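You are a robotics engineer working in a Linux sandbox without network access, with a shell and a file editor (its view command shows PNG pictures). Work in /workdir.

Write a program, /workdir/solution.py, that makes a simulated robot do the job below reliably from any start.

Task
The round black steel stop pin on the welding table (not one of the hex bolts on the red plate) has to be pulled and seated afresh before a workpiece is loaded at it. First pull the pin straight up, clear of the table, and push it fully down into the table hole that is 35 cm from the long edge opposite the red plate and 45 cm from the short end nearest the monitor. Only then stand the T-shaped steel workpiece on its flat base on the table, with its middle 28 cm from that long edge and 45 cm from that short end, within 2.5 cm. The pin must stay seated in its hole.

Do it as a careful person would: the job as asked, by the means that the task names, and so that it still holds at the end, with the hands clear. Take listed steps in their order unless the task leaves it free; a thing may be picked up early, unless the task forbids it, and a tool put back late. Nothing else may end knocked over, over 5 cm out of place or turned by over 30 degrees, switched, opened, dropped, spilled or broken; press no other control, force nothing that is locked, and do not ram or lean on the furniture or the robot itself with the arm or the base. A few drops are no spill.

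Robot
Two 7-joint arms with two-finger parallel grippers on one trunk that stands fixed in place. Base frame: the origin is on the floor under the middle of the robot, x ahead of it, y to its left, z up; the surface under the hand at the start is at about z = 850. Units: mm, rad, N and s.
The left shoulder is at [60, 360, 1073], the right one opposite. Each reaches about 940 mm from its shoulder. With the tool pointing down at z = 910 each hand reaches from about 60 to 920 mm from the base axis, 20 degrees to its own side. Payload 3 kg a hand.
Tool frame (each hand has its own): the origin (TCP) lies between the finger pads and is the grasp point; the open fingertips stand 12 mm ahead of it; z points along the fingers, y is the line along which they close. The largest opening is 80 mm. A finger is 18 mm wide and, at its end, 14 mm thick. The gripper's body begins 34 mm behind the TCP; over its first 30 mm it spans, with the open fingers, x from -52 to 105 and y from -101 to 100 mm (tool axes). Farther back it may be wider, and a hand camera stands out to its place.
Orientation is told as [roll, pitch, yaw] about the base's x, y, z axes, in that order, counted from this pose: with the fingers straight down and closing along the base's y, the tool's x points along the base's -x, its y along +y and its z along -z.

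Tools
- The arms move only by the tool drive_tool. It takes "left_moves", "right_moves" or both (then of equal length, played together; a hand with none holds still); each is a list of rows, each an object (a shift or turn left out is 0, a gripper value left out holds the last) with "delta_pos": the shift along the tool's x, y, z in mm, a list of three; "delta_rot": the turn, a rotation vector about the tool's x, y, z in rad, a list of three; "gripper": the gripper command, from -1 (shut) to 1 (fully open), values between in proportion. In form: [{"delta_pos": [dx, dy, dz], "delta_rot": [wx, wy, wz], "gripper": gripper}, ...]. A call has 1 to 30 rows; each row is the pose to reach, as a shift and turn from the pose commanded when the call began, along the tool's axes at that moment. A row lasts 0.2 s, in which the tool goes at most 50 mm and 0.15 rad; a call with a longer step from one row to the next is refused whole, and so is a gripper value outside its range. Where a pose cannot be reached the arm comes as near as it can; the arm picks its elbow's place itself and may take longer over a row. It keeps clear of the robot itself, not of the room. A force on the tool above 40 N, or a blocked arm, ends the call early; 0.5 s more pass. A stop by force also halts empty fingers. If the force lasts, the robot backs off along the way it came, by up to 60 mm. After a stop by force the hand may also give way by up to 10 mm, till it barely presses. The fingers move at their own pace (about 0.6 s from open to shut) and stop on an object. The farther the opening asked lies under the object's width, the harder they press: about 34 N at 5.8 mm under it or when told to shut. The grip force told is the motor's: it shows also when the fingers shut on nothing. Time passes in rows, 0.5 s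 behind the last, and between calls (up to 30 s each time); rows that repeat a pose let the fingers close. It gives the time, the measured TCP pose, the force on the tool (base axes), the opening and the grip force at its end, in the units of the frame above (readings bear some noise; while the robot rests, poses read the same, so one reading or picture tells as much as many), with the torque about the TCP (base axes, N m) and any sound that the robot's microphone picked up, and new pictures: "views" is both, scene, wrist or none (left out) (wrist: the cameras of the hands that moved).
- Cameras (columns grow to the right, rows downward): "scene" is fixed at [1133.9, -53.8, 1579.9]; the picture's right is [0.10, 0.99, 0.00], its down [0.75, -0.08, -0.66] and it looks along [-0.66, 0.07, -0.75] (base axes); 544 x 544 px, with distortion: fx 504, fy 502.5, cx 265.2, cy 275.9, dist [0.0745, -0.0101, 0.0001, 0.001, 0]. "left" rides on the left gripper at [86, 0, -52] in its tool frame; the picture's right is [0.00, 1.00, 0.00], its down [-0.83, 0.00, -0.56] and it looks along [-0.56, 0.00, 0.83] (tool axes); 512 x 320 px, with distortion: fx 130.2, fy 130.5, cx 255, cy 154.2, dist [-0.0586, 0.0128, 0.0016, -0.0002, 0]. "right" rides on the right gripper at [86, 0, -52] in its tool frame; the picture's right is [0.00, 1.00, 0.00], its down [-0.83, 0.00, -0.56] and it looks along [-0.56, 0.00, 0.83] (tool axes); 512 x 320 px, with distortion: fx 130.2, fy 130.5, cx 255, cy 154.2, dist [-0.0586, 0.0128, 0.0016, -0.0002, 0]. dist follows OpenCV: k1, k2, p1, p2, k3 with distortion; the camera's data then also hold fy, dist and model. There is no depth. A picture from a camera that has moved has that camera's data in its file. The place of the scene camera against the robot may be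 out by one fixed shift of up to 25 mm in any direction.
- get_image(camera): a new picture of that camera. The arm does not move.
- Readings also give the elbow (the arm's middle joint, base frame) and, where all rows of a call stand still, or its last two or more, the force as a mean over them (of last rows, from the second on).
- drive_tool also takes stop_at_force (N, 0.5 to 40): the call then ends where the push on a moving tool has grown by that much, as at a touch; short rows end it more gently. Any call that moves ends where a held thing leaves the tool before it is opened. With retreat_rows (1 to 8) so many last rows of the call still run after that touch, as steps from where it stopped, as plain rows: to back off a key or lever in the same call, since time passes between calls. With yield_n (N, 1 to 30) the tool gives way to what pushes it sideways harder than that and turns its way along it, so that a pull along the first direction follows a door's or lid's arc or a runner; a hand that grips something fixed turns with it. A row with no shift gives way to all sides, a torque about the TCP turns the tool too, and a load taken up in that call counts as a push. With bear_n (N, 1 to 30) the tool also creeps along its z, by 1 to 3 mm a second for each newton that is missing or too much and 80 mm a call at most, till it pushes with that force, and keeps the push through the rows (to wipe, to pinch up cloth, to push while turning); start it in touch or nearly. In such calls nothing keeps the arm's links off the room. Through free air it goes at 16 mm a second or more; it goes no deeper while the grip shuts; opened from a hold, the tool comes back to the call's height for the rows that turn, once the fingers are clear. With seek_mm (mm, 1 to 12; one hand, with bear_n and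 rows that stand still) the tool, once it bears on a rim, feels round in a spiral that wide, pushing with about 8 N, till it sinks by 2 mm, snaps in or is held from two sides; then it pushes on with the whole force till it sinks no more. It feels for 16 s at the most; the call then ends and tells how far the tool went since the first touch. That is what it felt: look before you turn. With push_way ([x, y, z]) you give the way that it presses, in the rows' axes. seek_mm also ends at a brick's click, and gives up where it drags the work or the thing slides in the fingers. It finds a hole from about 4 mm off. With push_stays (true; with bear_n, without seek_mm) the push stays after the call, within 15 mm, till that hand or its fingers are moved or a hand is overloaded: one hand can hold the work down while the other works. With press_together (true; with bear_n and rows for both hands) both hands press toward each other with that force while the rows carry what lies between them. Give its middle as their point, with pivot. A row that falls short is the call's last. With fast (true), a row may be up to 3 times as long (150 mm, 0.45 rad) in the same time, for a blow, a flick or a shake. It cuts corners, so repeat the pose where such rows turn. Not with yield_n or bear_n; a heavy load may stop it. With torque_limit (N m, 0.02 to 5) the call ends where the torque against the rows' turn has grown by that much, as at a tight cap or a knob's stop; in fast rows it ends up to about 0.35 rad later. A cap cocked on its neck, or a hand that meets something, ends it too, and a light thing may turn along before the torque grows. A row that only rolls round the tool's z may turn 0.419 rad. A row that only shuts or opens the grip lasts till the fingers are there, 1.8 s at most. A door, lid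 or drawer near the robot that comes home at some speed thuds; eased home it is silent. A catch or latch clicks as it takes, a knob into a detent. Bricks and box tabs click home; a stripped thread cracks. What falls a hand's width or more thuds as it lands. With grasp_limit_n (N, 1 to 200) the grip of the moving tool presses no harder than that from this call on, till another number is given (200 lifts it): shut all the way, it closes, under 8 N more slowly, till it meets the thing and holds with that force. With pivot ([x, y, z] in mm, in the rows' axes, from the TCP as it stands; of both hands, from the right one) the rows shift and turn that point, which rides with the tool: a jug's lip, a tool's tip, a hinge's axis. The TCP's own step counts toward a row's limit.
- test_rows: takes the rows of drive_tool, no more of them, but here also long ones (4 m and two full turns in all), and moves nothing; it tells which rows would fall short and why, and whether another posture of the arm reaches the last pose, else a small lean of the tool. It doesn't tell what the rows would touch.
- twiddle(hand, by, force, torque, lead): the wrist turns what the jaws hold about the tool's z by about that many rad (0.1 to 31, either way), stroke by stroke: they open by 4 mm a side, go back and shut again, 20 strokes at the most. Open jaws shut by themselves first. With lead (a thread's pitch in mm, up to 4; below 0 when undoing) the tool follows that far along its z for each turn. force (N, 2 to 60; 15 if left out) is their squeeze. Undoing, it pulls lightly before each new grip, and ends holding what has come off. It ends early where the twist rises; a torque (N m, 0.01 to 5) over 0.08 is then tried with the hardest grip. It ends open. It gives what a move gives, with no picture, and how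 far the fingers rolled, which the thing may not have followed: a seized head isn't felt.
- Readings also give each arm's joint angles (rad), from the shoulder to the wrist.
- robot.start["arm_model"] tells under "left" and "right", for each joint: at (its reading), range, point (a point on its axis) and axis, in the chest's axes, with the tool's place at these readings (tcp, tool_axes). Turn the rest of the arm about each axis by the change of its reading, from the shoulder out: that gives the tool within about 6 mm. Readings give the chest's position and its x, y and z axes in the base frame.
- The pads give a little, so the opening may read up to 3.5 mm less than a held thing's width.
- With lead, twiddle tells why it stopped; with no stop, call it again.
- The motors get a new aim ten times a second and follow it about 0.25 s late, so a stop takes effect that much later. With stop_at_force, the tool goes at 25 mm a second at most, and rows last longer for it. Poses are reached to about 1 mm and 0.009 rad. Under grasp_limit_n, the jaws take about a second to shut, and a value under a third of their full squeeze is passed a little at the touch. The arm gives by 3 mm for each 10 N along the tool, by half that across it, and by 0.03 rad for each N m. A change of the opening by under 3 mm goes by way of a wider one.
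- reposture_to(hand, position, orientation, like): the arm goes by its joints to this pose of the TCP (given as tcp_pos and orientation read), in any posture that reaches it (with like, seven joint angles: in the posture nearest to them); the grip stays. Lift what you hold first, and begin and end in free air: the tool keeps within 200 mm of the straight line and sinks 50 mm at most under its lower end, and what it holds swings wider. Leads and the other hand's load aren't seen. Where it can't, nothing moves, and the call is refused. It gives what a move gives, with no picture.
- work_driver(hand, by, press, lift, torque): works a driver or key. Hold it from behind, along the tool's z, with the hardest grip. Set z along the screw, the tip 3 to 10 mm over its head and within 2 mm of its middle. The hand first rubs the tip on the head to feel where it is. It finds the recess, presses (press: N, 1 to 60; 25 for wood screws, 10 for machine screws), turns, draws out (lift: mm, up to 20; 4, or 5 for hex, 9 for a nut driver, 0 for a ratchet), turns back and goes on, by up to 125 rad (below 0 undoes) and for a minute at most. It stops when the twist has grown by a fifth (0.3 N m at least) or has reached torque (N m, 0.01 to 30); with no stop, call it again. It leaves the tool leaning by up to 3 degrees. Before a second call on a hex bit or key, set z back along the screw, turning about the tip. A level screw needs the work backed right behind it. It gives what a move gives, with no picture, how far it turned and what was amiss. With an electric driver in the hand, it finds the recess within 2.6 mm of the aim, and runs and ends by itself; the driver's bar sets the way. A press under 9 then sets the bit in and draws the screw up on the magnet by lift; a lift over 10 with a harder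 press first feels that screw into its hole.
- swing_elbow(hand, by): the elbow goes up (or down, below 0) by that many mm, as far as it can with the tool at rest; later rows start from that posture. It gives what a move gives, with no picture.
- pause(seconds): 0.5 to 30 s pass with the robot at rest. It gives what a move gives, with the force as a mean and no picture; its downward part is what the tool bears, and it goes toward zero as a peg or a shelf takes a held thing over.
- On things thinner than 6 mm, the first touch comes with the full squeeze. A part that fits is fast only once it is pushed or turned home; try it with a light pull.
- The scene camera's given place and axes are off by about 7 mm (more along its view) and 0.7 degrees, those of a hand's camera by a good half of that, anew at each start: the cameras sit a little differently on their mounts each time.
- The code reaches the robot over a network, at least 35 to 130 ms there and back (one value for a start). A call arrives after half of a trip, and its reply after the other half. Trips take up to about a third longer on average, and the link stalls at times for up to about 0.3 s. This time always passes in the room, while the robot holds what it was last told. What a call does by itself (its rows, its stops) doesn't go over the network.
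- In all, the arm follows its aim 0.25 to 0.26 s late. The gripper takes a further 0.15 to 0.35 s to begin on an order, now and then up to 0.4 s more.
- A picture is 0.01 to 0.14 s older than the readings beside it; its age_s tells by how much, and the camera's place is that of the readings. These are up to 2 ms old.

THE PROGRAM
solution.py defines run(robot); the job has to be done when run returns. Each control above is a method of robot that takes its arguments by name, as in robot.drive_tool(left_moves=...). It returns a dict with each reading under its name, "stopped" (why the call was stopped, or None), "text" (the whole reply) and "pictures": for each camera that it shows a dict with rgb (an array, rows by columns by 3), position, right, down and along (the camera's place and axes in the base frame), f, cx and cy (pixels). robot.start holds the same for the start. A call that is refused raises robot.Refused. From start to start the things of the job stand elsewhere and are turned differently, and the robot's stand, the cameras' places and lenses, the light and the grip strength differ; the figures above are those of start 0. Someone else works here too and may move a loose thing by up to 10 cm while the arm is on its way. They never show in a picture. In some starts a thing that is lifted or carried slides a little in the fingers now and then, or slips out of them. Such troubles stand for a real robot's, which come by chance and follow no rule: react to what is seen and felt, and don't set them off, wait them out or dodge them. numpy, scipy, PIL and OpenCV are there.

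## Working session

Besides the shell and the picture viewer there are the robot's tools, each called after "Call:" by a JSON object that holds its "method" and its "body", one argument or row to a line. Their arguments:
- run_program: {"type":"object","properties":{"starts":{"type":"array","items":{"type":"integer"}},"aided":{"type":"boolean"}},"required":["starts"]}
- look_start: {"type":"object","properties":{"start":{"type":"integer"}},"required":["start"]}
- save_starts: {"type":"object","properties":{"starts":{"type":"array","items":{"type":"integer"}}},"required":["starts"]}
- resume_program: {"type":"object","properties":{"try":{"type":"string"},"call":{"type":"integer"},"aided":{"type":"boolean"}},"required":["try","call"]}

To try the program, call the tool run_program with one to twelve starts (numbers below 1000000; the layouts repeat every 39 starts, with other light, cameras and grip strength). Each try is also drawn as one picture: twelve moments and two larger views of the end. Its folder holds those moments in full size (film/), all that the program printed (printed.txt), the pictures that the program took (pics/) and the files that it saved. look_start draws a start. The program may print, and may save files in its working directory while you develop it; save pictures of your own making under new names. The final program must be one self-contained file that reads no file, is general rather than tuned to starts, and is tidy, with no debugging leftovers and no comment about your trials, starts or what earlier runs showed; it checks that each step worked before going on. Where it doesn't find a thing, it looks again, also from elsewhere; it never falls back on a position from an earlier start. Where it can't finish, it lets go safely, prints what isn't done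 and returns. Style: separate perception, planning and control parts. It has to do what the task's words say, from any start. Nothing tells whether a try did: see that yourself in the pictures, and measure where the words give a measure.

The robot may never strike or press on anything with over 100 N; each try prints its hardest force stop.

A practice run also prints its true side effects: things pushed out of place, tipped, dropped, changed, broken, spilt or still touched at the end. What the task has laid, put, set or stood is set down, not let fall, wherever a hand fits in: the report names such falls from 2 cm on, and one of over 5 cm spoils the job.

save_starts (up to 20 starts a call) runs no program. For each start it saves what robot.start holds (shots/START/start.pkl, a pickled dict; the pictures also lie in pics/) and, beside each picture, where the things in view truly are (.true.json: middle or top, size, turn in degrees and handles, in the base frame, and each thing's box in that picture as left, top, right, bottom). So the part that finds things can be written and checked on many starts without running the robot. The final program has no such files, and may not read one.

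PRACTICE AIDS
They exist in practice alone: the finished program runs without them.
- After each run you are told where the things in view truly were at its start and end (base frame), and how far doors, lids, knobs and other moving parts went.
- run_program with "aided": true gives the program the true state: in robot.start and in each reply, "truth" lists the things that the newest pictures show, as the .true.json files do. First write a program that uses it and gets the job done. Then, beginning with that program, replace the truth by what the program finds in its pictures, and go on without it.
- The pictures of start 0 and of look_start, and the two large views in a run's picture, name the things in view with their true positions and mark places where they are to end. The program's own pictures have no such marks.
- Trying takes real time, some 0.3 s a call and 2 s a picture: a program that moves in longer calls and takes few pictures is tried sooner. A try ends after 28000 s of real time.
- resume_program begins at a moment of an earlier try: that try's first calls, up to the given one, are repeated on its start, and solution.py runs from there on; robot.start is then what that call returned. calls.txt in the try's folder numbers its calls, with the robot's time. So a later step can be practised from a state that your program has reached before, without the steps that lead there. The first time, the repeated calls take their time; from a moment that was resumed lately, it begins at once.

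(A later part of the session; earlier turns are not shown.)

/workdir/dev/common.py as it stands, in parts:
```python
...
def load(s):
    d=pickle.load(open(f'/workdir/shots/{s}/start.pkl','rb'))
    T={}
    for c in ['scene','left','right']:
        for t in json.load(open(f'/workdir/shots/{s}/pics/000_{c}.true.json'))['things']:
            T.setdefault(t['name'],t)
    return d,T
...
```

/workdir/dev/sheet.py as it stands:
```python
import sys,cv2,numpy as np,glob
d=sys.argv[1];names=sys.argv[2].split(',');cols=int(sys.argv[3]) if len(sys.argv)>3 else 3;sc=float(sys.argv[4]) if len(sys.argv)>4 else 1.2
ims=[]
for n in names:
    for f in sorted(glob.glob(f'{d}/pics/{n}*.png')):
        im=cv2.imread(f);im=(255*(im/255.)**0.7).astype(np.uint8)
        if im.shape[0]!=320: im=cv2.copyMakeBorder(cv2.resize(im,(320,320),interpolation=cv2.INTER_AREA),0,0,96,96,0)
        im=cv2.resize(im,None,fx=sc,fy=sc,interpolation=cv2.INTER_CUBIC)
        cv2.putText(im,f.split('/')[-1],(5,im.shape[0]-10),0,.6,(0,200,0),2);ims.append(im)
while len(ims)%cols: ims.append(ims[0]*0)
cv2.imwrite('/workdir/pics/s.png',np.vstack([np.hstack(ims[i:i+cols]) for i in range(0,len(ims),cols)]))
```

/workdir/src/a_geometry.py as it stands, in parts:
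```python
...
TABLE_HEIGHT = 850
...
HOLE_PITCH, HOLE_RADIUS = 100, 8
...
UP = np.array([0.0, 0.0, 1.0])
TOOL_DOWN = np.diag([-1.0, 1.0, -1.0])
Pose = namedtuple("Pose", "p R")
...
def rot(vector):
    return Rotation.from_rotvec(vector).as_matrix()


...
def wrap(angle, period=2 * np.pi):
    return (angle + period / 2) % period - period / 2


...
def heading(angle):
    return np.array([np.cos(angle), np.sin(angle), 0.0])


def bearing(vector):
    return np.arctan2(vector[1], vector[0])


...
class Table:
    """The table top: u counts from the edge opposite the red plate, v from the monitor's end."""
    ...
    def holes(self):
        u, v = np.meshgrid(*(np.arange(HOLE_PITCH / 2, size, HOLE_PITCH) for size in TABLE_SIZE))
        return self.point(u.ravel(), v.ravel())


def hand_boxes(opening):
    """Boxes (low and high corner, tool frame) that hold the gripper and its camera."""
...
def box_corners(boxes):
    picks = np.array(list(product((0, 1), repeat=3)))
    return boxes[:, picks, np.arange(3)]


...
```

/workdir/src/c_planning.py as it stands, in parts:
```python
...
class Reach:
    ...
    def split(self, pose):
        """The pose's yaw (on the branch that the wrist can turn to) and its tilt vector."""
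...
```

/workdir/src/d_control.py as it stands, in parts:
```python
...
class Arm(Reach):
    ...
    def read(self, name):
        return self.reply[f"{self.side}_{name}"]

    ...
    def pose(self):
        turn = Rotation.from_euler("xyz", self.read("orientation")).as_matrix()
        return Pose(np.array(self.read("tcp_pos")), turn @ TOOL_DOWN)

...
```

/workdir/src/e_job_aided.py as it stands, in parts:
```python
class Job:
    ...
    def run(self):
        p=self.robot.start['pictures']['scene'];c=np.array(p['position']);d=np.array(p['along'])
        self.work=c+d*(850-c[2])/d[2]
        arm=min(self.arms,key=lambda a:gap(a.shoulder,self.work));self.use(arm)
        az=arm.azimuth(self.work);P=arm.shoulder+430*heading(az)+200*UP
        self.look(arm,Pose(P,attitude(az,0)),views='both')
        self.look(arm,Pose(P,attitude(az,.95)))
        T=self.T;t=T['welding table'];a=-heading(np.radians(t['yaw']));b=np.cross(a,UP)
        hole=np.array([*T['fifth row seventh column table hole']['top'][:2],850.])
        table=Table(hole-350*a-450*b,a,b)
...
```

```bash
cd /workdir/runs && grep -B2 -A1 "passed its" 013_start44/dbg.txt | cut -c1-260; echo; sed -n 9,50p 013_start58/dbg.txt | cut -c1-215 | sed 's/stopped in row//; s/ tee\[.*|/|/'; echo; grep -n "bring" 013_start72/dbg.txt | head -22 | cut -c1-260 | sed 's/ pin\[[^ ]* [^ ]* [^ ]*//'
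```

```text
59 r run:590/run/bring 110.9 [-4.2, -729.7, 899.2] [0.004, -0.004, -3.136] F [0.6, -0.3, -7.5] w 5.6 41.5 | pin[0, -800, 855],90.0,0 tee[-4, -729, 892],90.0,0 | 
60 r run:560/bring/look 111.7 [-4.2, -729.6, 899.2] [0.004, -0.004, -3.136] F [-0.2, -0.0, -6.7] w 5.6 40.9 | pin[0, -800, 855],90.0,0 tee[-4, -729, 892],90.0,0 | 
61 r run:560/bring/feel 115.1 [-1.7, -729.2, 882.7] [0.0, -0.002, -3.136] F [-0.6, 0.1, -6.5] w 5.6 41.1 | pin[0, -800, 855],90.0,0 tee[-1, -729, 875],90.0,0 | stopped in row 15 (right hand): the force on the tool passed its limit at 40 N (the readings are fro
62 r bring:589/release/grip 116.6 [-1.7, -730.0, 882.7] [0.002, -0.002, -3.136] F [0.1, 0.3, -0.7] w 36.0 0.0 | pin[0, -800, 855],90.0,0 tee[-1, -731, 875],90.0,0 | 

9 l run:590/run/look 16.2 [733.9, 91.8, 1030.0] [-0.002, 0.0, 0.44] F [-0.0, 0.2, 0.0] w 79.8 0.1 | pin[750, 300, 855],10.0,0| 
10 l run:539/look/travel 18.4 [750.0, 0.7, 948.8] [0.002, -0.049, 0.043] F [0.4, -0.6, 0.3] w 79.8 0.2 | pin[750, 300, 855],10.0,0| 
11 l run:590/run/look 19.2 [750.0, 0.7, 949.2] [0.0, -0.05, 0.045] F [0.0, -0.1, -0.2] w 79.8 0.0 | pin[750, 300, 855],10.0,0| 
12 l run:540/look/travel 21.2 [749.8, 300.1, 951.0] [-0.003, -0.054, 0.042] F [-0.9, 0.1, 0.1] w 79.8 0.1 | pin[750, 300, 855],10.0,0| 
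13 l run:590/run/look 21.9 [749.9, 299.8, 950.5] [0.0, -0.053, 0.042] F [-0.1, 0.3, 0.0] w 79.8 0.0 | pin[750, 300, 855],10.0,0| 
14 l feel_pin_top:421/settle/travel 23.1 [749.8, 299.9, 930.2] [-0.007, -0.054, 0.044] F [0.3, 0.0, -0.1] w 0.1 19.6 | pin[750, 300, 855],10.0,0| 
15 l run:541/feel_pin_top/feel 26.1 [750.1, 299.4, 902.9] [-0.005, -0.054, 0.044] F [0.3, 0.4, -0.1] w 0.1 19.1 | pin[750, 300, 855],10.0,0| 
16 l run:541/feel_pin_top/feel 28.4 [750.5, 299.2, 898.6] [-0.005, -0.054, 0.044] F [0.2, 0.1, -0.6] w 0.1 19.6 | pin[750, 300, 855],10.0,0|  9 (left hand): the force on the 
17 l run:541/feel_pin_top/travel 29.6 [749.8, 300.3, 929.2] [0.007, -0.056, 0.042] F [0.5, -0.5, -0.8] w 0.1 19.7 | pin[750, 300, 855],10.0,0| 
18 l run:543/settle/travel 30.9 [749.5, 299.8, 914.9] [0.004, -0.054, 0.042] F [-0.1, 0.3, -0.1] w 44.0 0.0 | pin[750, 300, 855],10.0,0| 
19 l run:590/run/feel 33.5 [749.9, 299.7, 875.7] [0.004, -0.054, 0.042] F [0.1, 0.4, 0.4] w 44.0 0.0 | pin[750, 300, 855],10.0,0| 
20 l run:590/run/grip 35.0 [749.9, 299.9, 875.5] [0.004, -0.054, 0.042] F [-0.1, -0.0, -0.0] w 24.6 40.3 | pin[750, 300, 855],10.0,0| 
21 l run:590/run/look 35.8 [749.9, 299.9, 875.5] [0.004, -0.054, 0.042] F [-0.0, 0.5, -0.3] w 24.6 40.2 | pin[750, 300, 855],10.0,0| 
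22 l run:613/run/run 38.1 [749.7, 300.0, 918.9] [0.004, -0.054, 0.042] F [-0.1, -0.1, -1.8] w 24.6 40.4 | pin[750, 300, 898],10.0,0| 
23 l run:590/run/look 38.9 [749.8, 299.9, 918.8] [0.004, -0.054, 0.042] F [0.3, -0.1, -1.8] w 24.6 40.0 | pin[750, 300, 898],10.0,0| 
24 l run:550/settle/travel 42.0 [748.7, -0.1, 918.0] [0.005, -0.054, 0.042] F [-0.2, 1.6, -1.9] w 24.6 40.4 | pin[749, 0, 897],10.0,0| 
25 l run:550/settle/travel 42.8 [750.3, -0.0, 920.4] [0.004, -0.054, 0.042] F [0.3, -0.1, -2.3] w 24.6 39.9 | pin[750, 0, 900],10.0,0| 
26 l run:590/run/look 43.5 [750.3, 0.2, 920.3] [0.004, -0.054, 0.042] F [-0.3, -0.2, -1.6] w 24.6 40.4 | pin[750, 0, 900],10.0,0| 
27 l run:551/enter/feel 48.4 [750.6, -0.1, 901.6] [0.004, -0.054, 0.042] F [-1.0, 0.8, 0.1] w 24.6 39.6 | pin[751, 0, 881],10.0,0|  21 (left hand): the force on the tool cha
28 l enter:480/hook/travel 49.3 [750.3, 0.2, 907.6] [-0.009, -0.053, 0.044] F [-0.1, -0.3, -1.8] w 24.6 40.1 | pin[750, 0, 887],10.0,1| 
29 l hook:454/settle/travel 50.7 [749.6, 9.1, 906.3] [-0.266, -0.049, 0.054] F [0.0, 0.1, -0.8] w 24.6 39.5 | pin[750, 4, 886],10.0,15| 
30 l run:551/enter/hook 51.9 [749.5, 9.4, 905.6] [-0.266, -0.049, 0.054] F [-0.1, 0.2, -1.8] w 24.6 40.0 | pin[750, 4, 886],10.0,15| 
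31 l enter:480/hook/feel 53.4 [749.4, 9.6, 903.8] [-0.266, -0.049, 0.054] F [1.0, 0.0, 0.0] w 24.6 39.8 | pin[750, 4, 884],10.0,15|  5 (left hand): the force on the tool cha
32 l run:551/enter/hook 57.0 [749.5, 15.5, 896.4] [-0.321, -0.049, 0.056] F [-0.1, -3.0, 2.0] w 24.6 40.0 | pin[750, 9, 877],10.0,19| 
33 l run:551/enter/straighten 58.2 [749.7, 9.7, 898.1] [-0.192, -0.049, 0.052] F [-1.2, -1.4, 5.4] w 24.6 40.4 | pin[750, 6, 878],10.0,11| 
34 l run:551/enter/straighten 59.3 [750.0, 6.5, 898.1] [-0.127, -0.049, 0.049] F [-0.2, -1.6, 3.3] w 24.6 39.7 | pin[750, 4, 877],11.0,8| 
35 l run:551/enter/straighten 60.5 [749.8, 4.4, 896.9] [-0.084, -0.054, 0.047] F [2.4, -2.9, 0.6] w 24.6 39.9 | pin[750, 3, 876],11.0,5| 
36 l run:551/enter/straighten 61.6 [750.1, 2.2, 894.2] [-0.037, -0.049, 0.043] F [1.2, -3.1, -1.2] w 24.6 40.0 | pin[750, 1, 874],11.0,2| 
37 l run:551/enter/straighten 62.8 [750.3, -0.2, 892.8] [0.014, -0.049, 0.042] F [0.1, -0.9, -1.9] w 24.6 40.2 | pin[750, 0, 872],11.0,1| 
38 l run:551/enter/straighten 63.9 [750.4, -0.4, 891.3] [0.014, -0.051, 0.042] F [0.2, 0.1, -1.7] w 24.6 39.4 | pin[750, 0, 871],11.0,1| 
39 l run:552/push_home/feel 67.7 [750.4, 0.1, 881.7] [0.009, -0.054, 0.042] F [0.0, 0.4, -0.2] w 24.6 40.2 | pin[750, 0, 861],11.0,0|  16 (left hand): the force on the tool 
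40 l run:552/push_home/feel 70.0 [750.2, 0.3, 881.6] [0.002, -0.056, 0.044] F [-0.2, -0.4, 1.4] w 24.6 40.1 | pin[750, 0, 861],11.0,0|  9 (left hand): the force on the tool 
41 l run:552/push_home/feel 72.3 [750.1, 0.4, 881.5] [-0.004, -0.056, 0.044] F [0.2, 0.6, 1.2] w 24.2 39.9 | pin[750, 0, 861],11.0,1|  9 (left hand): the force on the tool c
42 l run:552/release/grip 73.8 [750.1, 0.4, 881.6] [-0.004, -0.056, 0.044] F [0.1, -0.1, -0.1] w 44.6 0.1 | pin[750, 1, 861],11.0,2| 
43 l release:497/rise/travel 74.8 [749.7, -0.0, 929.6] [-0.004, -0.058, 0.044] F [-1.4, 0.6, 0.9] w 44.6 0.2 | pin[750, 1, 861],11.0,2| 
44 l feel_pin_top:421/settle/travel 75.9 [749.2, -0.6, 930.5] [0.0, -0.052, 0.043] F [-0.1, -0.1, -0.1] w 0.1 28.5 | pin[750, 1, 861],11.0,2| 
45 l run:553/feel_pin_top/feel 78.9 [750.3, -0.4, 904.3] [-0.002, -0.054, 0.044] F [-1.1, 0.7, 5.8] w 0.1 28.6 | pin[750, 1, 861],11.0,2| 
46 l run:553/feel_pin_top/feel 81.7 [750.8, -0.4, 904.4] [-0.007, -0.056, 0.044] F [-0.3, -0.3, 0.5] w 0.1 28.3 | pin[750, 1, 860],11.0,2|  11 (left hand): the force on the 
47 l run:553/feel_pin_top/travel 82.6 [750.2, 0.8, 929.2] [0.007, -0.054, 0.043] F [0.2, 0.2, 0.3] w 0.1 27.9 | pin[750, 1, 861],11.0,2| 
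48 l bring:563/rise/travel 83.6 [750.1, -0.2, 979.3] [0.007, -0.054, 0.042] F [0.8, -0.4, -0.5] w 0.1 28.0 | pin[750, 1, 861],11.0,2| 
49 l bring:565/use/travel 86.9 [419.6, 418.1, 1187.4] [0.002, -0.002, -0.001] F [-0.3, -0.4, 0.4] w 0.1 29.0 | pin[750, 1, 861],11.0,2| 
50 r bring:566/look/travel 90.4 [715.7, -101.2, 1021.5] [0.003, 0.002, 0.377] F [-0.5, 0.8, -0.1] w 79.7 0.2 | pin[750, 1, 861],11.0,2| 

47:47 l bring:563/rise/travel 83.2 [800.2, 49.7, 980.0] [0.0, -0.103, -0.134] F [-0.3, 0.3, 0.6] w 0.0 28.4 | tee[850, -12, 875],180.0,0 | 
48:48 l bring:566/look/travel 84.3 [752.9, 34.2, 1020.4] [0.0, -0.007, -0.445] F [-0.7, 0.6, -0.1] w 0.0 28.4 | tee[850, -12, 875],180.0,0 | 
49:49 l run:560/bring/look 85.1 [753.1, 33.9, 1020.2] [-0.002, -0.005, -0.442] F [-0.2, -0.2, -0.1] w 0.0 28.7 | tee[850, -12, 875],180.0,0 | 
50:50 l bring:571/use/travel 89.2 [421.1, 420.6, 1182.5] [0.002, -0.002, -0.004] F [0.0, -1.0, -0.4] w 0.0 27.9 | tee[850, -12, 875],180.0,0 | 
51:51 r bring:571/look/travel 92.3 [760.6, -49.8, 1020.3] [0.0, -0.002, 0.414] F [-0.8, -0.1, -0.9] w 80.3 0.1 | tee[850, -12, 875],180.0,0 | 
52:52 r run:560/bring/look 93.8 [760.3, -50.9, 1019.9] [-0.002, 0.0, 0.414] F [0.1, -0.1, -0.3] w 80.3 0.1 | tee[850, -12, 875],180.0,0 | 
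53:53 r bring:572/look/travel 96.6 [820.2, -13.5, 939.5] [-0.311, 0.004, 1.576] F [0.1, -0.3, 0.3] w 59.7 0.0 | tee[850, -12, 875],180.0,0 | 
54:54 r run:560/bring/look 97.3 [820.1, -13.7, 938.9] [-0.311, 0.002, 1.573] F [-0.2, -0.2, 0.1] w 59.7 0.1 | tee[850, -12, 875],180.0,0 | 
55:55 r run:560/bring/look 98.1 [820.1, -13.7, 939.0] [-0.311, 0.002, 1.573] F [0.0, 0.1, -0.1] w 59.7 0.0 | tee[850, -12, 875],180.0,0 | 
56:56 r run:560/bring/feel 101.9 [839.7, -11.1, 880.3] [-0.312, -0.005, 1.572] F [-0.3, 0.5, 0.1] w 59.7 0.0 | tee[850, -12, 875],180.0,0 | 
57:57 r run:560/bring/look 102.7 [839.9, -11.2, 880.7] [-0.314, -0.005, 1.573] F [0.0, -0.2, -0.0] w 59.7 0.0 | tee[850, -12, 875],180.0,0 | 
58:58 r run:560/bring/grip 104.8 [840.0, -11.0, 886.0] [-0.314, -0.007, 1.567] F [-0.3, 0.3, 4.1] w 6.0 36.8 | tee[842, -12, 880],180.0,18 | 
59:59 r run:590/run/bring 106.5 [833.8, -12.1, 902.2] [-0.314, -0.006, 1.567] F [0.0, -0.9, -6.5] w 6.0 37.1 | tee[836, -13, 896],180.0,18 | 
60:60 r run:560/bring/look 107.3 [833.8, -12.1, 902.2] [-0.314, -0.006, 1.567] F [-0.2, 0.2, -6.3] w 6.0 37.0 | tee[836, -13, 896],180.0,18 | 
61:61 r run:590/run/bring 110.6 [730.3, -49.8, 906.6] [-0.002, 0.004, 1.567] F [0.4, 0.5, -2.1] w 5.7 37.2 | tee[730, -35, 875],180.0,0 | stopped in row 14 (right hand): the force on the tool passed its limit at 40 N (the readings ar
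62:62 r run:560/bring/look 111.3 [730.4, -49.8, 906.6] [-0.002, 0.004, 1.567] F [-0.4, 0.2, 0.4] w 5.7 37.2 | tee[731, -35, 875],180.0,0 | 
63:63 r run:560/bring/feel 112.5 [730.8, -49.5, 906.6] [-0.004, 0.004, 1.567] F [1.6, 1.1, 0.9] w 5.7 37.3 | tee[731, -35, 875],180.0,0 | stopped in row 3 (right hand): the force on the tool changed by as much as was asked; the comma
64:64 r bring:589/release/grip 114.1 [730.8, -49.6, 906.7] [-0.004, 0.002, 1.567] F [0.1, 0.3, 0.1] w 35.6 0.0 | tee[731, -35, 875],180.0,0 | 
66:66 r bring:563/rise/travel 116.0 [731.2, -49.9, 979.1] [-0.004, 0.002, 1.565] F [-0.1, 0.5, -0.4] w 35.6 0.0 | tee[731, -35, 875],180.0,0 | 
67:67 r bring:566/look/travel 118.4 [715.8, -42.8, 1019.9] [0.0, 0.005, 0.443] F [0.9, -0.1, 0.0] w 35.6 0.0 | tee[731, -35, 875],180.0,0 | 
68:68 r run:560/bring/look 119.1 [715.9, -42.7, 1019.8] [0.0, 0.005, 0.449] F [-0.3, -0.2, -0.1] w 35.6 0.1 | tee[731, -35, 875],180.0,0 | 
69:69 r bring:572/look/travel 121.4 [731.1, -35.3, 941.4] [0.0, -0.002, 1.572] F [0.0, 0.1, 0.5] w 43.6 0.0 | tee[731, -35, 875],180.0,0 | 
```

```bash
cd /workdir/runs && sed -n 51,67p 013_start58/dbg.txt | cut -c1-215 | awk '{print $1,$2,$3,$4, $(NF-7),$(NF-6),$(NF-5),$(NF-4),$(NF-3),$(NF-2),$(NF-1)}' | head -17; grep -E "^6[01] " 013_start72/dbg.txt | cut -c150-420; ls 013_start72/pics | grep png | tr '\n' ' '; cd ..; python dev/sheet.py runs/013_start72 057,060,062,068 3 1.0
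```

```text
51 r run:560/bring/look 92.0 | pin[750, 1, 861],11.0,2 tee[732, -93, 875],175.0,0
52 r bring:572/look/travel 94.2 | pin[750, 1, 861],11.0,2 tee[732, -93, 875],175.0,0
53 r run:560/bring/look 95.0 | pin[750, 1, 861],11.0,2 tee[732, -93, 875],175.0,0
54 r run:560/bring/look 95.7 | pin[750, 1, 861],11.0,2 tee[732, -93, 875],175.0,0
55 r run:560/bring/feel 99.3 | pin[750, 1, 861],11.0,2 tee[732, -93, 875],175.0,0
56 r run:560/bring/look 100.1 | pin[750, 1, 861],11.0,2 tee[732, -93, 875],175.0,0
57 r run:560/bring/grip 101.7 | pin[750, 1, 861],11.0,2 tee[732, -93, 875],175.0,0
58 r run:590/run/bring 103.2 | pin[750, 0, 855],11.0,0 tee[732, -93, 893],175.0,1
59 r run:560/bring/look 103.9 | pin[750, 0, 855],11.0,0 tee[732, -93, 893],175.0,1
60 r run:590/run/bring 107.2 | pin[750, 0, 855],11.0,0 tee[680, -1, 892],-180.0,1
61 r run:560/bring/look 108.0 | pin[750, 0, 855],11.0,0 tee[680, -1, 892],-180.0,1
62 r run:560/bring/feel 111.6 (right hand): the force on the tool
63 r bring:589/release/grip 113.2 | pin[750, 0, 855],11.0,0 tee[680, -1, 875],-180.0,0
64 r release:497/rise/travel 114.3 | pin[750, 0, 855],11.0,0 tee[680, -1, 875],-180.0,0
65 r bring:563/rise/travel 115.3 | pin[750, 0, 855],11.0,0 tee[680, -1, 875],-180.0,0
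66 r bring:566/look/travel 117.5 | pin[750, 0, 855],11.0,0 tee[680, -1, 875],-180.0,0
67 r run:560/bring/look 118.2 | pin[750, 0, 855],11.0,0 tee[680, -1, 875],-180.0,0
 896],180.0,18 | 
5],180.0,0 | stopped in row 14 (right hand): the force on the tool passed its limit at 40 N (the readings are from after th
000_left.png 000_right.png 000_scene.png 003_left.png 003_scene.png 005_left.png 008_left.png 010_left.png 013_left.png 015_left.png 027_left.png 029_left.png 032_left.png 032_scene.png 061_left.png 061_scene.png 065_right.png 067_right.png 069_right.png 071_right.png 075_right.png 078_right.png 085_right.png 085_scene.png 087_right.png 088_right.png 091_right.png 094_right.png 096_right.png 105_left.png 105_scene.png Traceback (most recent call last):
  File "/workdir/dev/sheet.py", line 11, in <module>
    cv2.imwrite('/workdir/pics/s.png',np.vstack([np.hstack(ims[i:i+cols]) for i in range(0,len(ims),cols)]))
                                      ~~~~~~~~~^^^^^^^^^^^^^^^^^^^^^^^^^^^^^^^^^^^^^^^^^^^^^^^^^^^^^^^^^^^^
    return _nx.concatenate(arrs, 0, dtype=dtype, casting=casting)
           ~~~~~~~~~~~~~~~^^^^^^^^^^^^^^^^^^^^^^^^^^^^^^^^^^^^^^^
ValueError: need at least one array to concatenate
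```

View /workdir/pics/s.png

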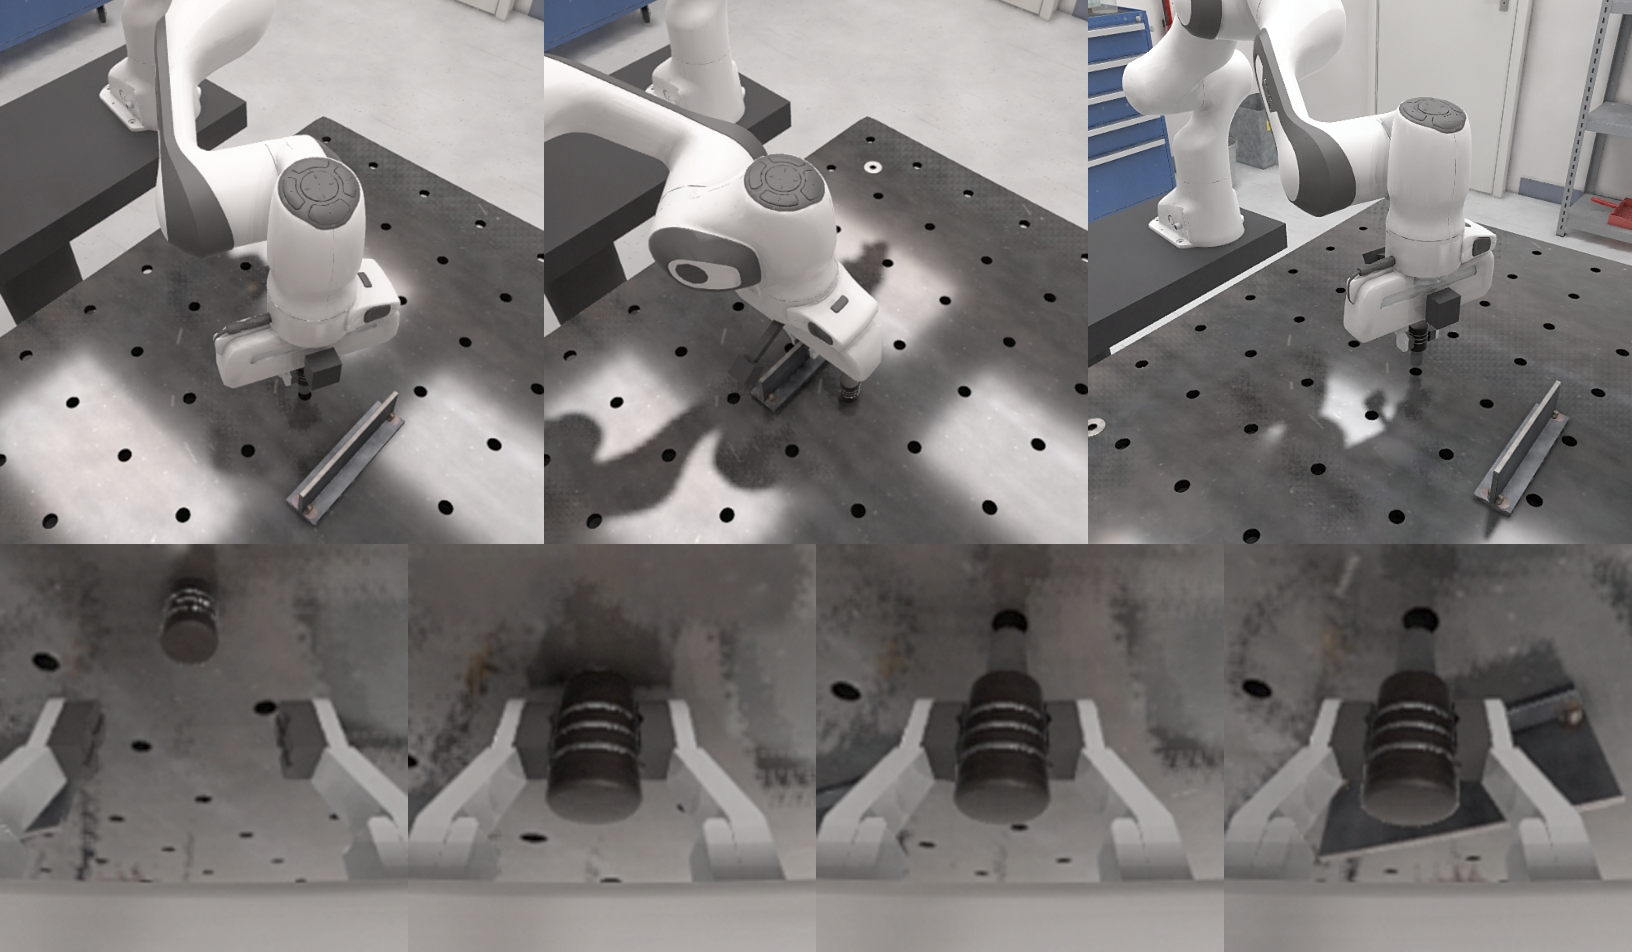

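```bash
cd /workdir && python dev/sheet.py runs/013_start72 071,075,078 3 0.9 && python -c "
import cv2;print(cv2.imread('pics/s.png').shape)"
```

```text
(288, 1383, 3)
```

View /workdir/pics/s.png

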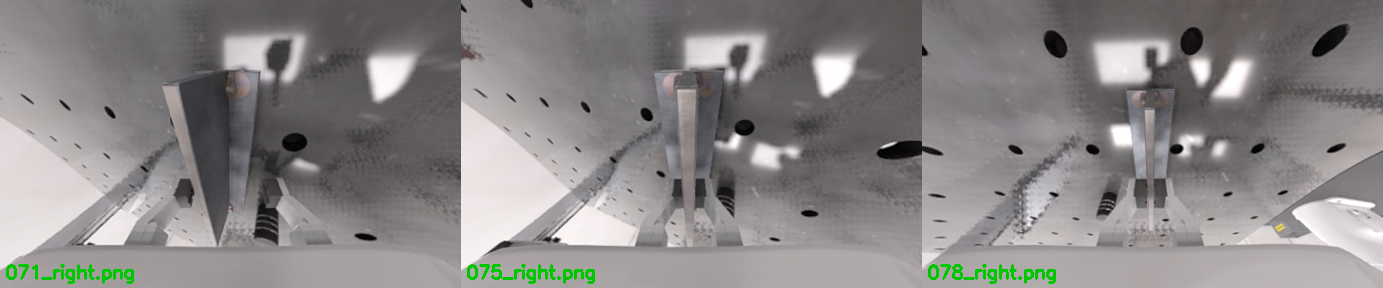

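```bash
cd /workdir/src && cat > b_perception.py <<'E'

# ======================================================================== perception

class View:
    """A hand camera's picture. `mount` is the camera's estimated turn and shift on its hand."""

    def __init__(self, picture, pose, opening, mount):
        self.rgb, self.mount = picture["rgb"], mount
        self.place = np.array(picture["position"], float)
        self.axes = np.array([picture["right"], picture["down"], picture["along"]], float).T
        self.focal = np.array([picture["f"], picture.get("fy", picture["f"])])
        self.centre = np.array([picture["cx"], picture["cy"]])
        self.dist = np.array(picture.get("dist", np.zeros(5)), float)
        self.widest = 1.1 * np.linalg.norm((self.centre + 1) / self.focal)
        self.light = np.log(cv2.cvtColor(self.rgb, cv2.COLOR_RGB2GRAY).astype(np.float32) + 10)
        self.free = self.beside_hand(pose, opening)
        self.holes = np.zeros((0, 2))  # pixels

    def camera(self, mount=None):
        mount = self.mount if mount is None else mount
        return self.place + self.axes @ mount[3:], self.axes @ rot(mount[:3])

    def project(self, points, mount=None):
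        place, axes = self.camera(mount)
        local = (points - place) @ axes
        x, y = np.moveaxis(local[..., :2] / np.maximum(local[..., 2:], 1e-3), -1, 0)
        k1, k2, p1, p2, k3 = self.dist
        r2 = np.minimum(x * x + y * y, self.widest ** 2)
        radial = 1 + r2 * (k1 + r2 * (k2 + r2 * k3))
        bent = np.stack([x * radial + 2 * p1 * x * y + p2 * (r2 + 2 * x * x),
                         y * radial + 2 * p2 * x * y + p1 * (r2 + 2 * y * y)], -1)
        seen = (local[..., 2] > 1) & (r2 < self.widest ** 2)
        return np.where(seen[..., None], bent * self.focal + self.centre, -1000.0)

    def rays(self, pixels):
        bent = ((np.asarray(pixels, float) - self.centre) / self.focal).reshape(-1, 1, 2)
        flat = cv2.undistortPointsIter(bent, np.eye(3), self.dist, None, None, (1, 40, 0))
        return np.c_[flat.reshape(-1, 2), np.ones(len(flat))] @ self.camera()[1].T

    def on_plane(self, pixels, z):
        place, rays = self.camera()[0], self.rays(pixels)
        return place + rays * (z - place[2]) / rays[:, 2:]

    def beside_hand(self, pose, opening):
        """1 where the picture is not taken up by the gripper itself."""
        free = np.ones(self.light.shape, np.uint8)
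        for corners in box_corners(hand_boxes(opening)[2:]):
            outline = self.project(pose.p + corners @ pose.R.T, np.zeros(6))
            cv2.fillConvexPoly(free, cv2.convexHull(outline.astype(np.int32)), 0)
        body_edge = self.project(pose.p + pose.R @ [33, 0, -34], np.zeros(6))
        free[int(body_edge[1]):] = 0
        return cv2.erode(free, np.ones((11, 11), np.uint8), borderValue=1).astype(np.float32)

    def sample(self, points, image=None):
        """The picture's values at points of the room, and which of the points are in sight."""
        pixels = self.project(points).astype(np.float32)
        values = cv2.remap(self.light if image is None else image, pixels, None, cv2.INTER_LINEAR,
                           borderMode=cv2.BORDER_REPLICATE)
        return values, cv2.remap(self.free, pixels, None, cv2.INTER_LINEAR) > 0.99

    def sharpness(self, points):
        """Pixels per mm on the table, in the direction in which they are fewest."""
        away = (points - self.place) * [1, 1, 0] + 1e-6
        step = away / np.linalg.norm(away, axis=-1, keepdims=True)
        return np.linalg.norm(self.project(points + step) - self.project(points), axis=-1)


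def plane_grid(centre, yaw, half, step):
    """Points of a level plane round `centre`; columns run toward `yaw`, rows to the left of it."""
    along, across = (np.arange(-(size // step), size // step + 1) * step for size in np.broadcast_to(half, 2))
    return (centre + along[None, :, None] * heading(yaw)
            + across[:, None, None] * heading(yaw + np.pi / 2))


def find_holes(view, z):
    """The pixels of round spots on the table's plane that are darker than all round them."""
    step = 2.0
    grid = plane_grid(np.r_[view.place[:2], z], 0, min(800, 4 * (view.place[2] - z)), step)
    light, seen = view.sample(grid)
    smooth = cv2.GaussianBlur(light, None, 2.5 / step)
    ring = np.zeros((15, 15), np.uint8)
    cv2.circle(ring, (7, 7), 7, 1)
    contrast = cv2.erode(smooth, ring) - cv2.GaussianBlur(light, None, 3.5 / step)
    seen = cv2.erode(seen.astype(np.uint8), np.ones((15, 15), np.uint8), borderValue=0) > 0
    peaks = seen & (contrast > 0.15) & (contrast == cv2.dilate(contrast, np.ones((21, 21), np.uint8)))
    centres = []
    for row, column in np.argwhere(peaks):
        window = np.s_[row - 7:row + 8, column - 7:column + 8]
        patch = np.exp(light[window])
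        darkest, around = np.exp(smooth[row, column]), np.exp(smooth[window][ring > 0].min())
        weight = np.clip((around - patch) / (around - darkest), 0.25, 0.75) - 0.25
        if 60 < np.count_nonzero(weight > 0.25) * step ** 2 < 380:
            centres.append((weight[..., None] * grid[window]).sum((0, 1)) / weight.sum())
    centres = np.reshape(centres, (-1, 3))
    return view.project(centres[view.sharpness(centres) > 0.09])


class Lattice:
    """The table's grid of holes, fitted together with the hand cameras' mounts."""

    def __init__(self, mounts):
        self.mounts, self.views = mounts, []
        self.state = None  # a hole's x, y and z, and the bearing of the rows

    def point(self, index, state=None):
        state = self.state if state is None else state
        return state[:3] + HOLE_PITCH * index @ [heading(state[3]), heading(state[3] + np.pi / 2)]

    def index(self, points):
        axes = np.array([heading(self.state[3]), heading(self.state[3] + np.pi / 2)])
        return (points - self.state[:3]) @ axes.T / HOLE_PITCH

    def matches(self, view):
        """The grid indices and the pixels of the spots in a view that lie on the grid."""
        if not len(view.holes):
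            return np.zeros((0, 2)), view.holes
        index = self.index(view.on_plane(view.holes, self.state[2]))
        near = np.linalg.norm(index - index.round(), axis=1) < 0.14
        return index.round()[near], view.holes[near]

    def add(self, view):
        view.holes = find_holes(view, TABLE_HEIGHT if self.state is None else self.state[2])
        self.views.append(view)
        if self.state is not None or self.guess(view):
            self.adjust()

    def guess(self, view):
        """A first grid from the turn at which the spots repeat best."""
        if len(view.holes) < 15:
            return False
        spots = view.on_plane(view.holes, TABLE_HEIGHT)
        middle = np.median(spots, axis=0)
        angles = np.radians(np.arange(0, 180, 0.25))
        phases = np.exp(2j * np.pi * (spots - middle)[:, :2] @ [np.cos(angles), np.sin(angles)] / HOLE_PITCH)
        first, second = phases.mean(0).reshape(2, -1)
        best = np.argmax(abs(first) + abs(second))
        if min(abs(first[best]), abs(second[best])) < 0.5:
            return False
        shift = np.angle([first[best], second[best]]) / (2 * np.pi)
        self.state = np.r_[self.point(shift, np.r_[middle, angles[best]]), angles[best]]
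        return True

    def adjust(self):
        sightings = [(view, *self.matches(view)) for view in self.views]
        sides = list(self.mounts)
        owner = {id(self.mounts[side]): i for i, side in enumerate(sides)}
        spread = np.array([0.005] * 3 + [3.0] * 3)

        def residuals(x):
            state, mounts = x[:4], x[4:].reshape(-1, 6)
            errors = np.concatenate([(view.project(self.point(index, state), mounts[owner[id(view.mount)]])
                                      - pixels).ravel() / 0.3 for view, index, pixels in sightings])
            tempered = np.sign(errors) * np.sqrt(np.log1p(errors ** 2))
            return np.r_[tempered, (mounts / spread).ravel(), (state[2] - TABLE_HEIGHT) / 5]

        start = np.r_[self.state, np.concatenate([self.mounts[side] for side in sides])]
        scale = np.r_[3, 3, 3, 0.005, np.tile(spread, len(sides))]
        x = optimize.least_squares(residuals, start, x_scale=scale, max_nfev=25, ftol=1e-5).x
        self.state = x[:4]
        for side, mount in zip(sides, x[4:].reshape(-1, 6)):
            self.mounts[side][:] = mount

E
cat > ../dev/data.py <<'E'
import sys,glob,pickle,time,os
sys.path.insert(0,'/workdir/dev')
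for f in('a_geometry','b_perception','c_planning'): exec(open(f'/workdir/src/{f}.py').read())
def logs(*pats):
    for pat in pats:
        for d in sorted(glob.glob(f'/workdir/runs/{pat}')):
            if os.path.exists(d+'/log.pkl'): yield d.split('/')[-1],pickle.load(open(d+'/log.pkl','rb'))
def truth_of(log):
    T={}
    for _,_,r in log[:4]:
        for t in r.get('truth',[]): T.setdefault(t['name'],t)
    return T
def true_table(T):
    a=-heading(np.radians(T['welding table']['yaw']));b=np.cross(a,UP)
    return Table(np.array([*T['welding table']['centre'][:2],850.])-500*a-750*b,a,b)
def mkview(side,r,mounts):
    R=Rotation.from_euler('xyz',r[side+'_orientation']).as_matrix()@TOOL_DOWN
    return View(r['pictures'][side],Pose(np.array(r[side+'_tcp_pos']),R),r[side+'_gripper_width'],mounts[side])
E
cat > ../dev/t_lat.py <<'E'
from data import *
for name,log in logs('012*','013*'):
    T=truth_of(log);tb=true_table(T);mounts={s:np.zeros(6) for s in('left','right')};L=Lattice(mounts);t0=time.time();out=[]
    hole=tb.point(350,450);pin=tb.point(350,250)
    for side,tag,r in log[1:7]:
        v=mkview(side,r,mounts);L.add(v)
        if L.state is None: out.append('none');continue
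        e=L.point(L.index(hole).round())-hole
        out.append('%d/%d'%(len(L.matches(v)[0]),len(v.holes)))
        if len(out) in(1,4,6): out[-1]+='[%.1f %.1f %.1f %.2f]'%(*e,np.degrees(wrap(L.state[3]-bearing(tb.u_axis),np.pi/2)))
    res=np.concatenate([v.project(L.point(L.matches(v)[0]))-L.matches(v)[1] for v in L.views])
    print(name[4:],*out,'med %.2f'%np.median(abs(res)),'%.1fs'%(time.time()-t0))
E
cd ../dev && python t_lat.py
```

```text
start16 50/52[1.6 -4.8 0.7 -0.18] 41/43 49/50 38/44[-0.0 -0.5 1.5 -0.03] 25/28 22/22[0.0 -0.5 1.2 -0.04] med 0.15 2.1s
start7 56/58[-0.7 -2.5 2.5 -0.06] 41/42 50/52 39/46[-0.6 -1.2 1.3 0.07] 40/43 24/24[-0.2 -1.2 1.0 0.10] med 0.11 1.9s
start42 56/58[-5.7 -1.8 3.1 -0.21] 39/39 50/50 34/39[-0.1 -1.2 1.3 -0.07] 23/25 20/20[-0.0 -1.1 1.2 -0.07] med 0.12 1.8s
start44 41/43[-5.9 1.3 -1.0 -0.14] 11/11 49/49 39/39[-0.5 -0.4 -0.6 -0.01] 24/26 20/20[-0.4 -0.5 -0.5 0.00] med 0.14 1.8s
start48 54/55[-1.1 -2.8 -0.8 -0.08] 39/41 52/52 34/37[-1.2 0.0 1.0 -0.02] 26/29 21/21[-1.2 0.0 1.0 -0.05] med 0.12 1.4s
start52 58/58[4.0 -6.7 -0.2 -0.46] 35/35 48/49 36/41[-0.6 -0.5 -1.1 0.04] 24/26 19/19[-0.5 -0.4 -1.0 0.00] med 0.11 1.4s
start54 45/46[5.0 -2.1 0.2 0.43] 38/38 47/47 33/37[0.7 0.1 1.5 0.08] 25/28 20/20[0.7 0.2 1.4 0.06] med 0.13 1.2s
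start57 73/76[-3.7 -6.2 -0.1 -0.01] 41/43 46/48 35/42[0.5 0.3 -0.6 -0.09] 23/23 20/21[0.7 0.3 -0.4 -0.06] med 0.10 1.5s
start58 56/57[-4.6 -5.6 -2.2 -0.24] 37/37 49/51 37/43[-0.0 -0.4 1.3 0.08] 24/26 19/19[-0.2 -0.4 1.2 0.03] med 0.12 1.6s
start60 33/33[0.5 -3.8 6.9 -0.29] 29/29 41/42 33/34[-1.1 0.4 1.5 -0.06] 24/24 17/17[-1.0 0.6 1.5 -0.04] med 0.17 1.6s
start61 58/62[-2.9 -1.1 0.7 0.02] 41/41 51/52 36/39[0.6 -0.1 1.3 -0.04] 24/25 21/21[0.7 -0.1 1.5 -0.06] med 0.11 1.3s
start68 49/51[-3.6 -1.8 2.5 0.07] 39/39 48/50 41/42[0.6 0.6 0.8 0.08] 27/30 27/27[0.6 0.7 1.0 0.03] med 0.10 1.5s
start72 23/23[-5.0 -7.9 0.2 -0.38] 21/21 41/41 30/32[0.5 -0.4 1.4 -0.03] 21/22 14/14[0.5 -0.3 1.1 -0.02] med 0.14 1.7s
start73 70/73[-1.4 -2.6 1.0 -0.32] 43/45 51/52 37/44[-0.3 0.3 -0.8 0.02] 27/30 21/21[-0.2 0.4 -0.8 -0.00] med 0.10 1.7s
```

```bash
cd /workdir/dev && cat > t_show.py <<'E'
from data import *
ims=[]
for name,log in logs('013_start4[24]','013_start6[08]','013_start7[23]'):
    side,tag,r=log[2];im=r['pictures'][side]['rgb'][:,:,::-1].copy();cv2.putText(im,name,(5,310),0,.6,(0,160,0),2);ims.append(im)
cv2.imwrite('/workdir/pics/s.png',np.vstack([np.hstack(ims[i:i+3]) for i in(0,3)]))
E
python t_show.py && echo ok
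```

```text
ok
```

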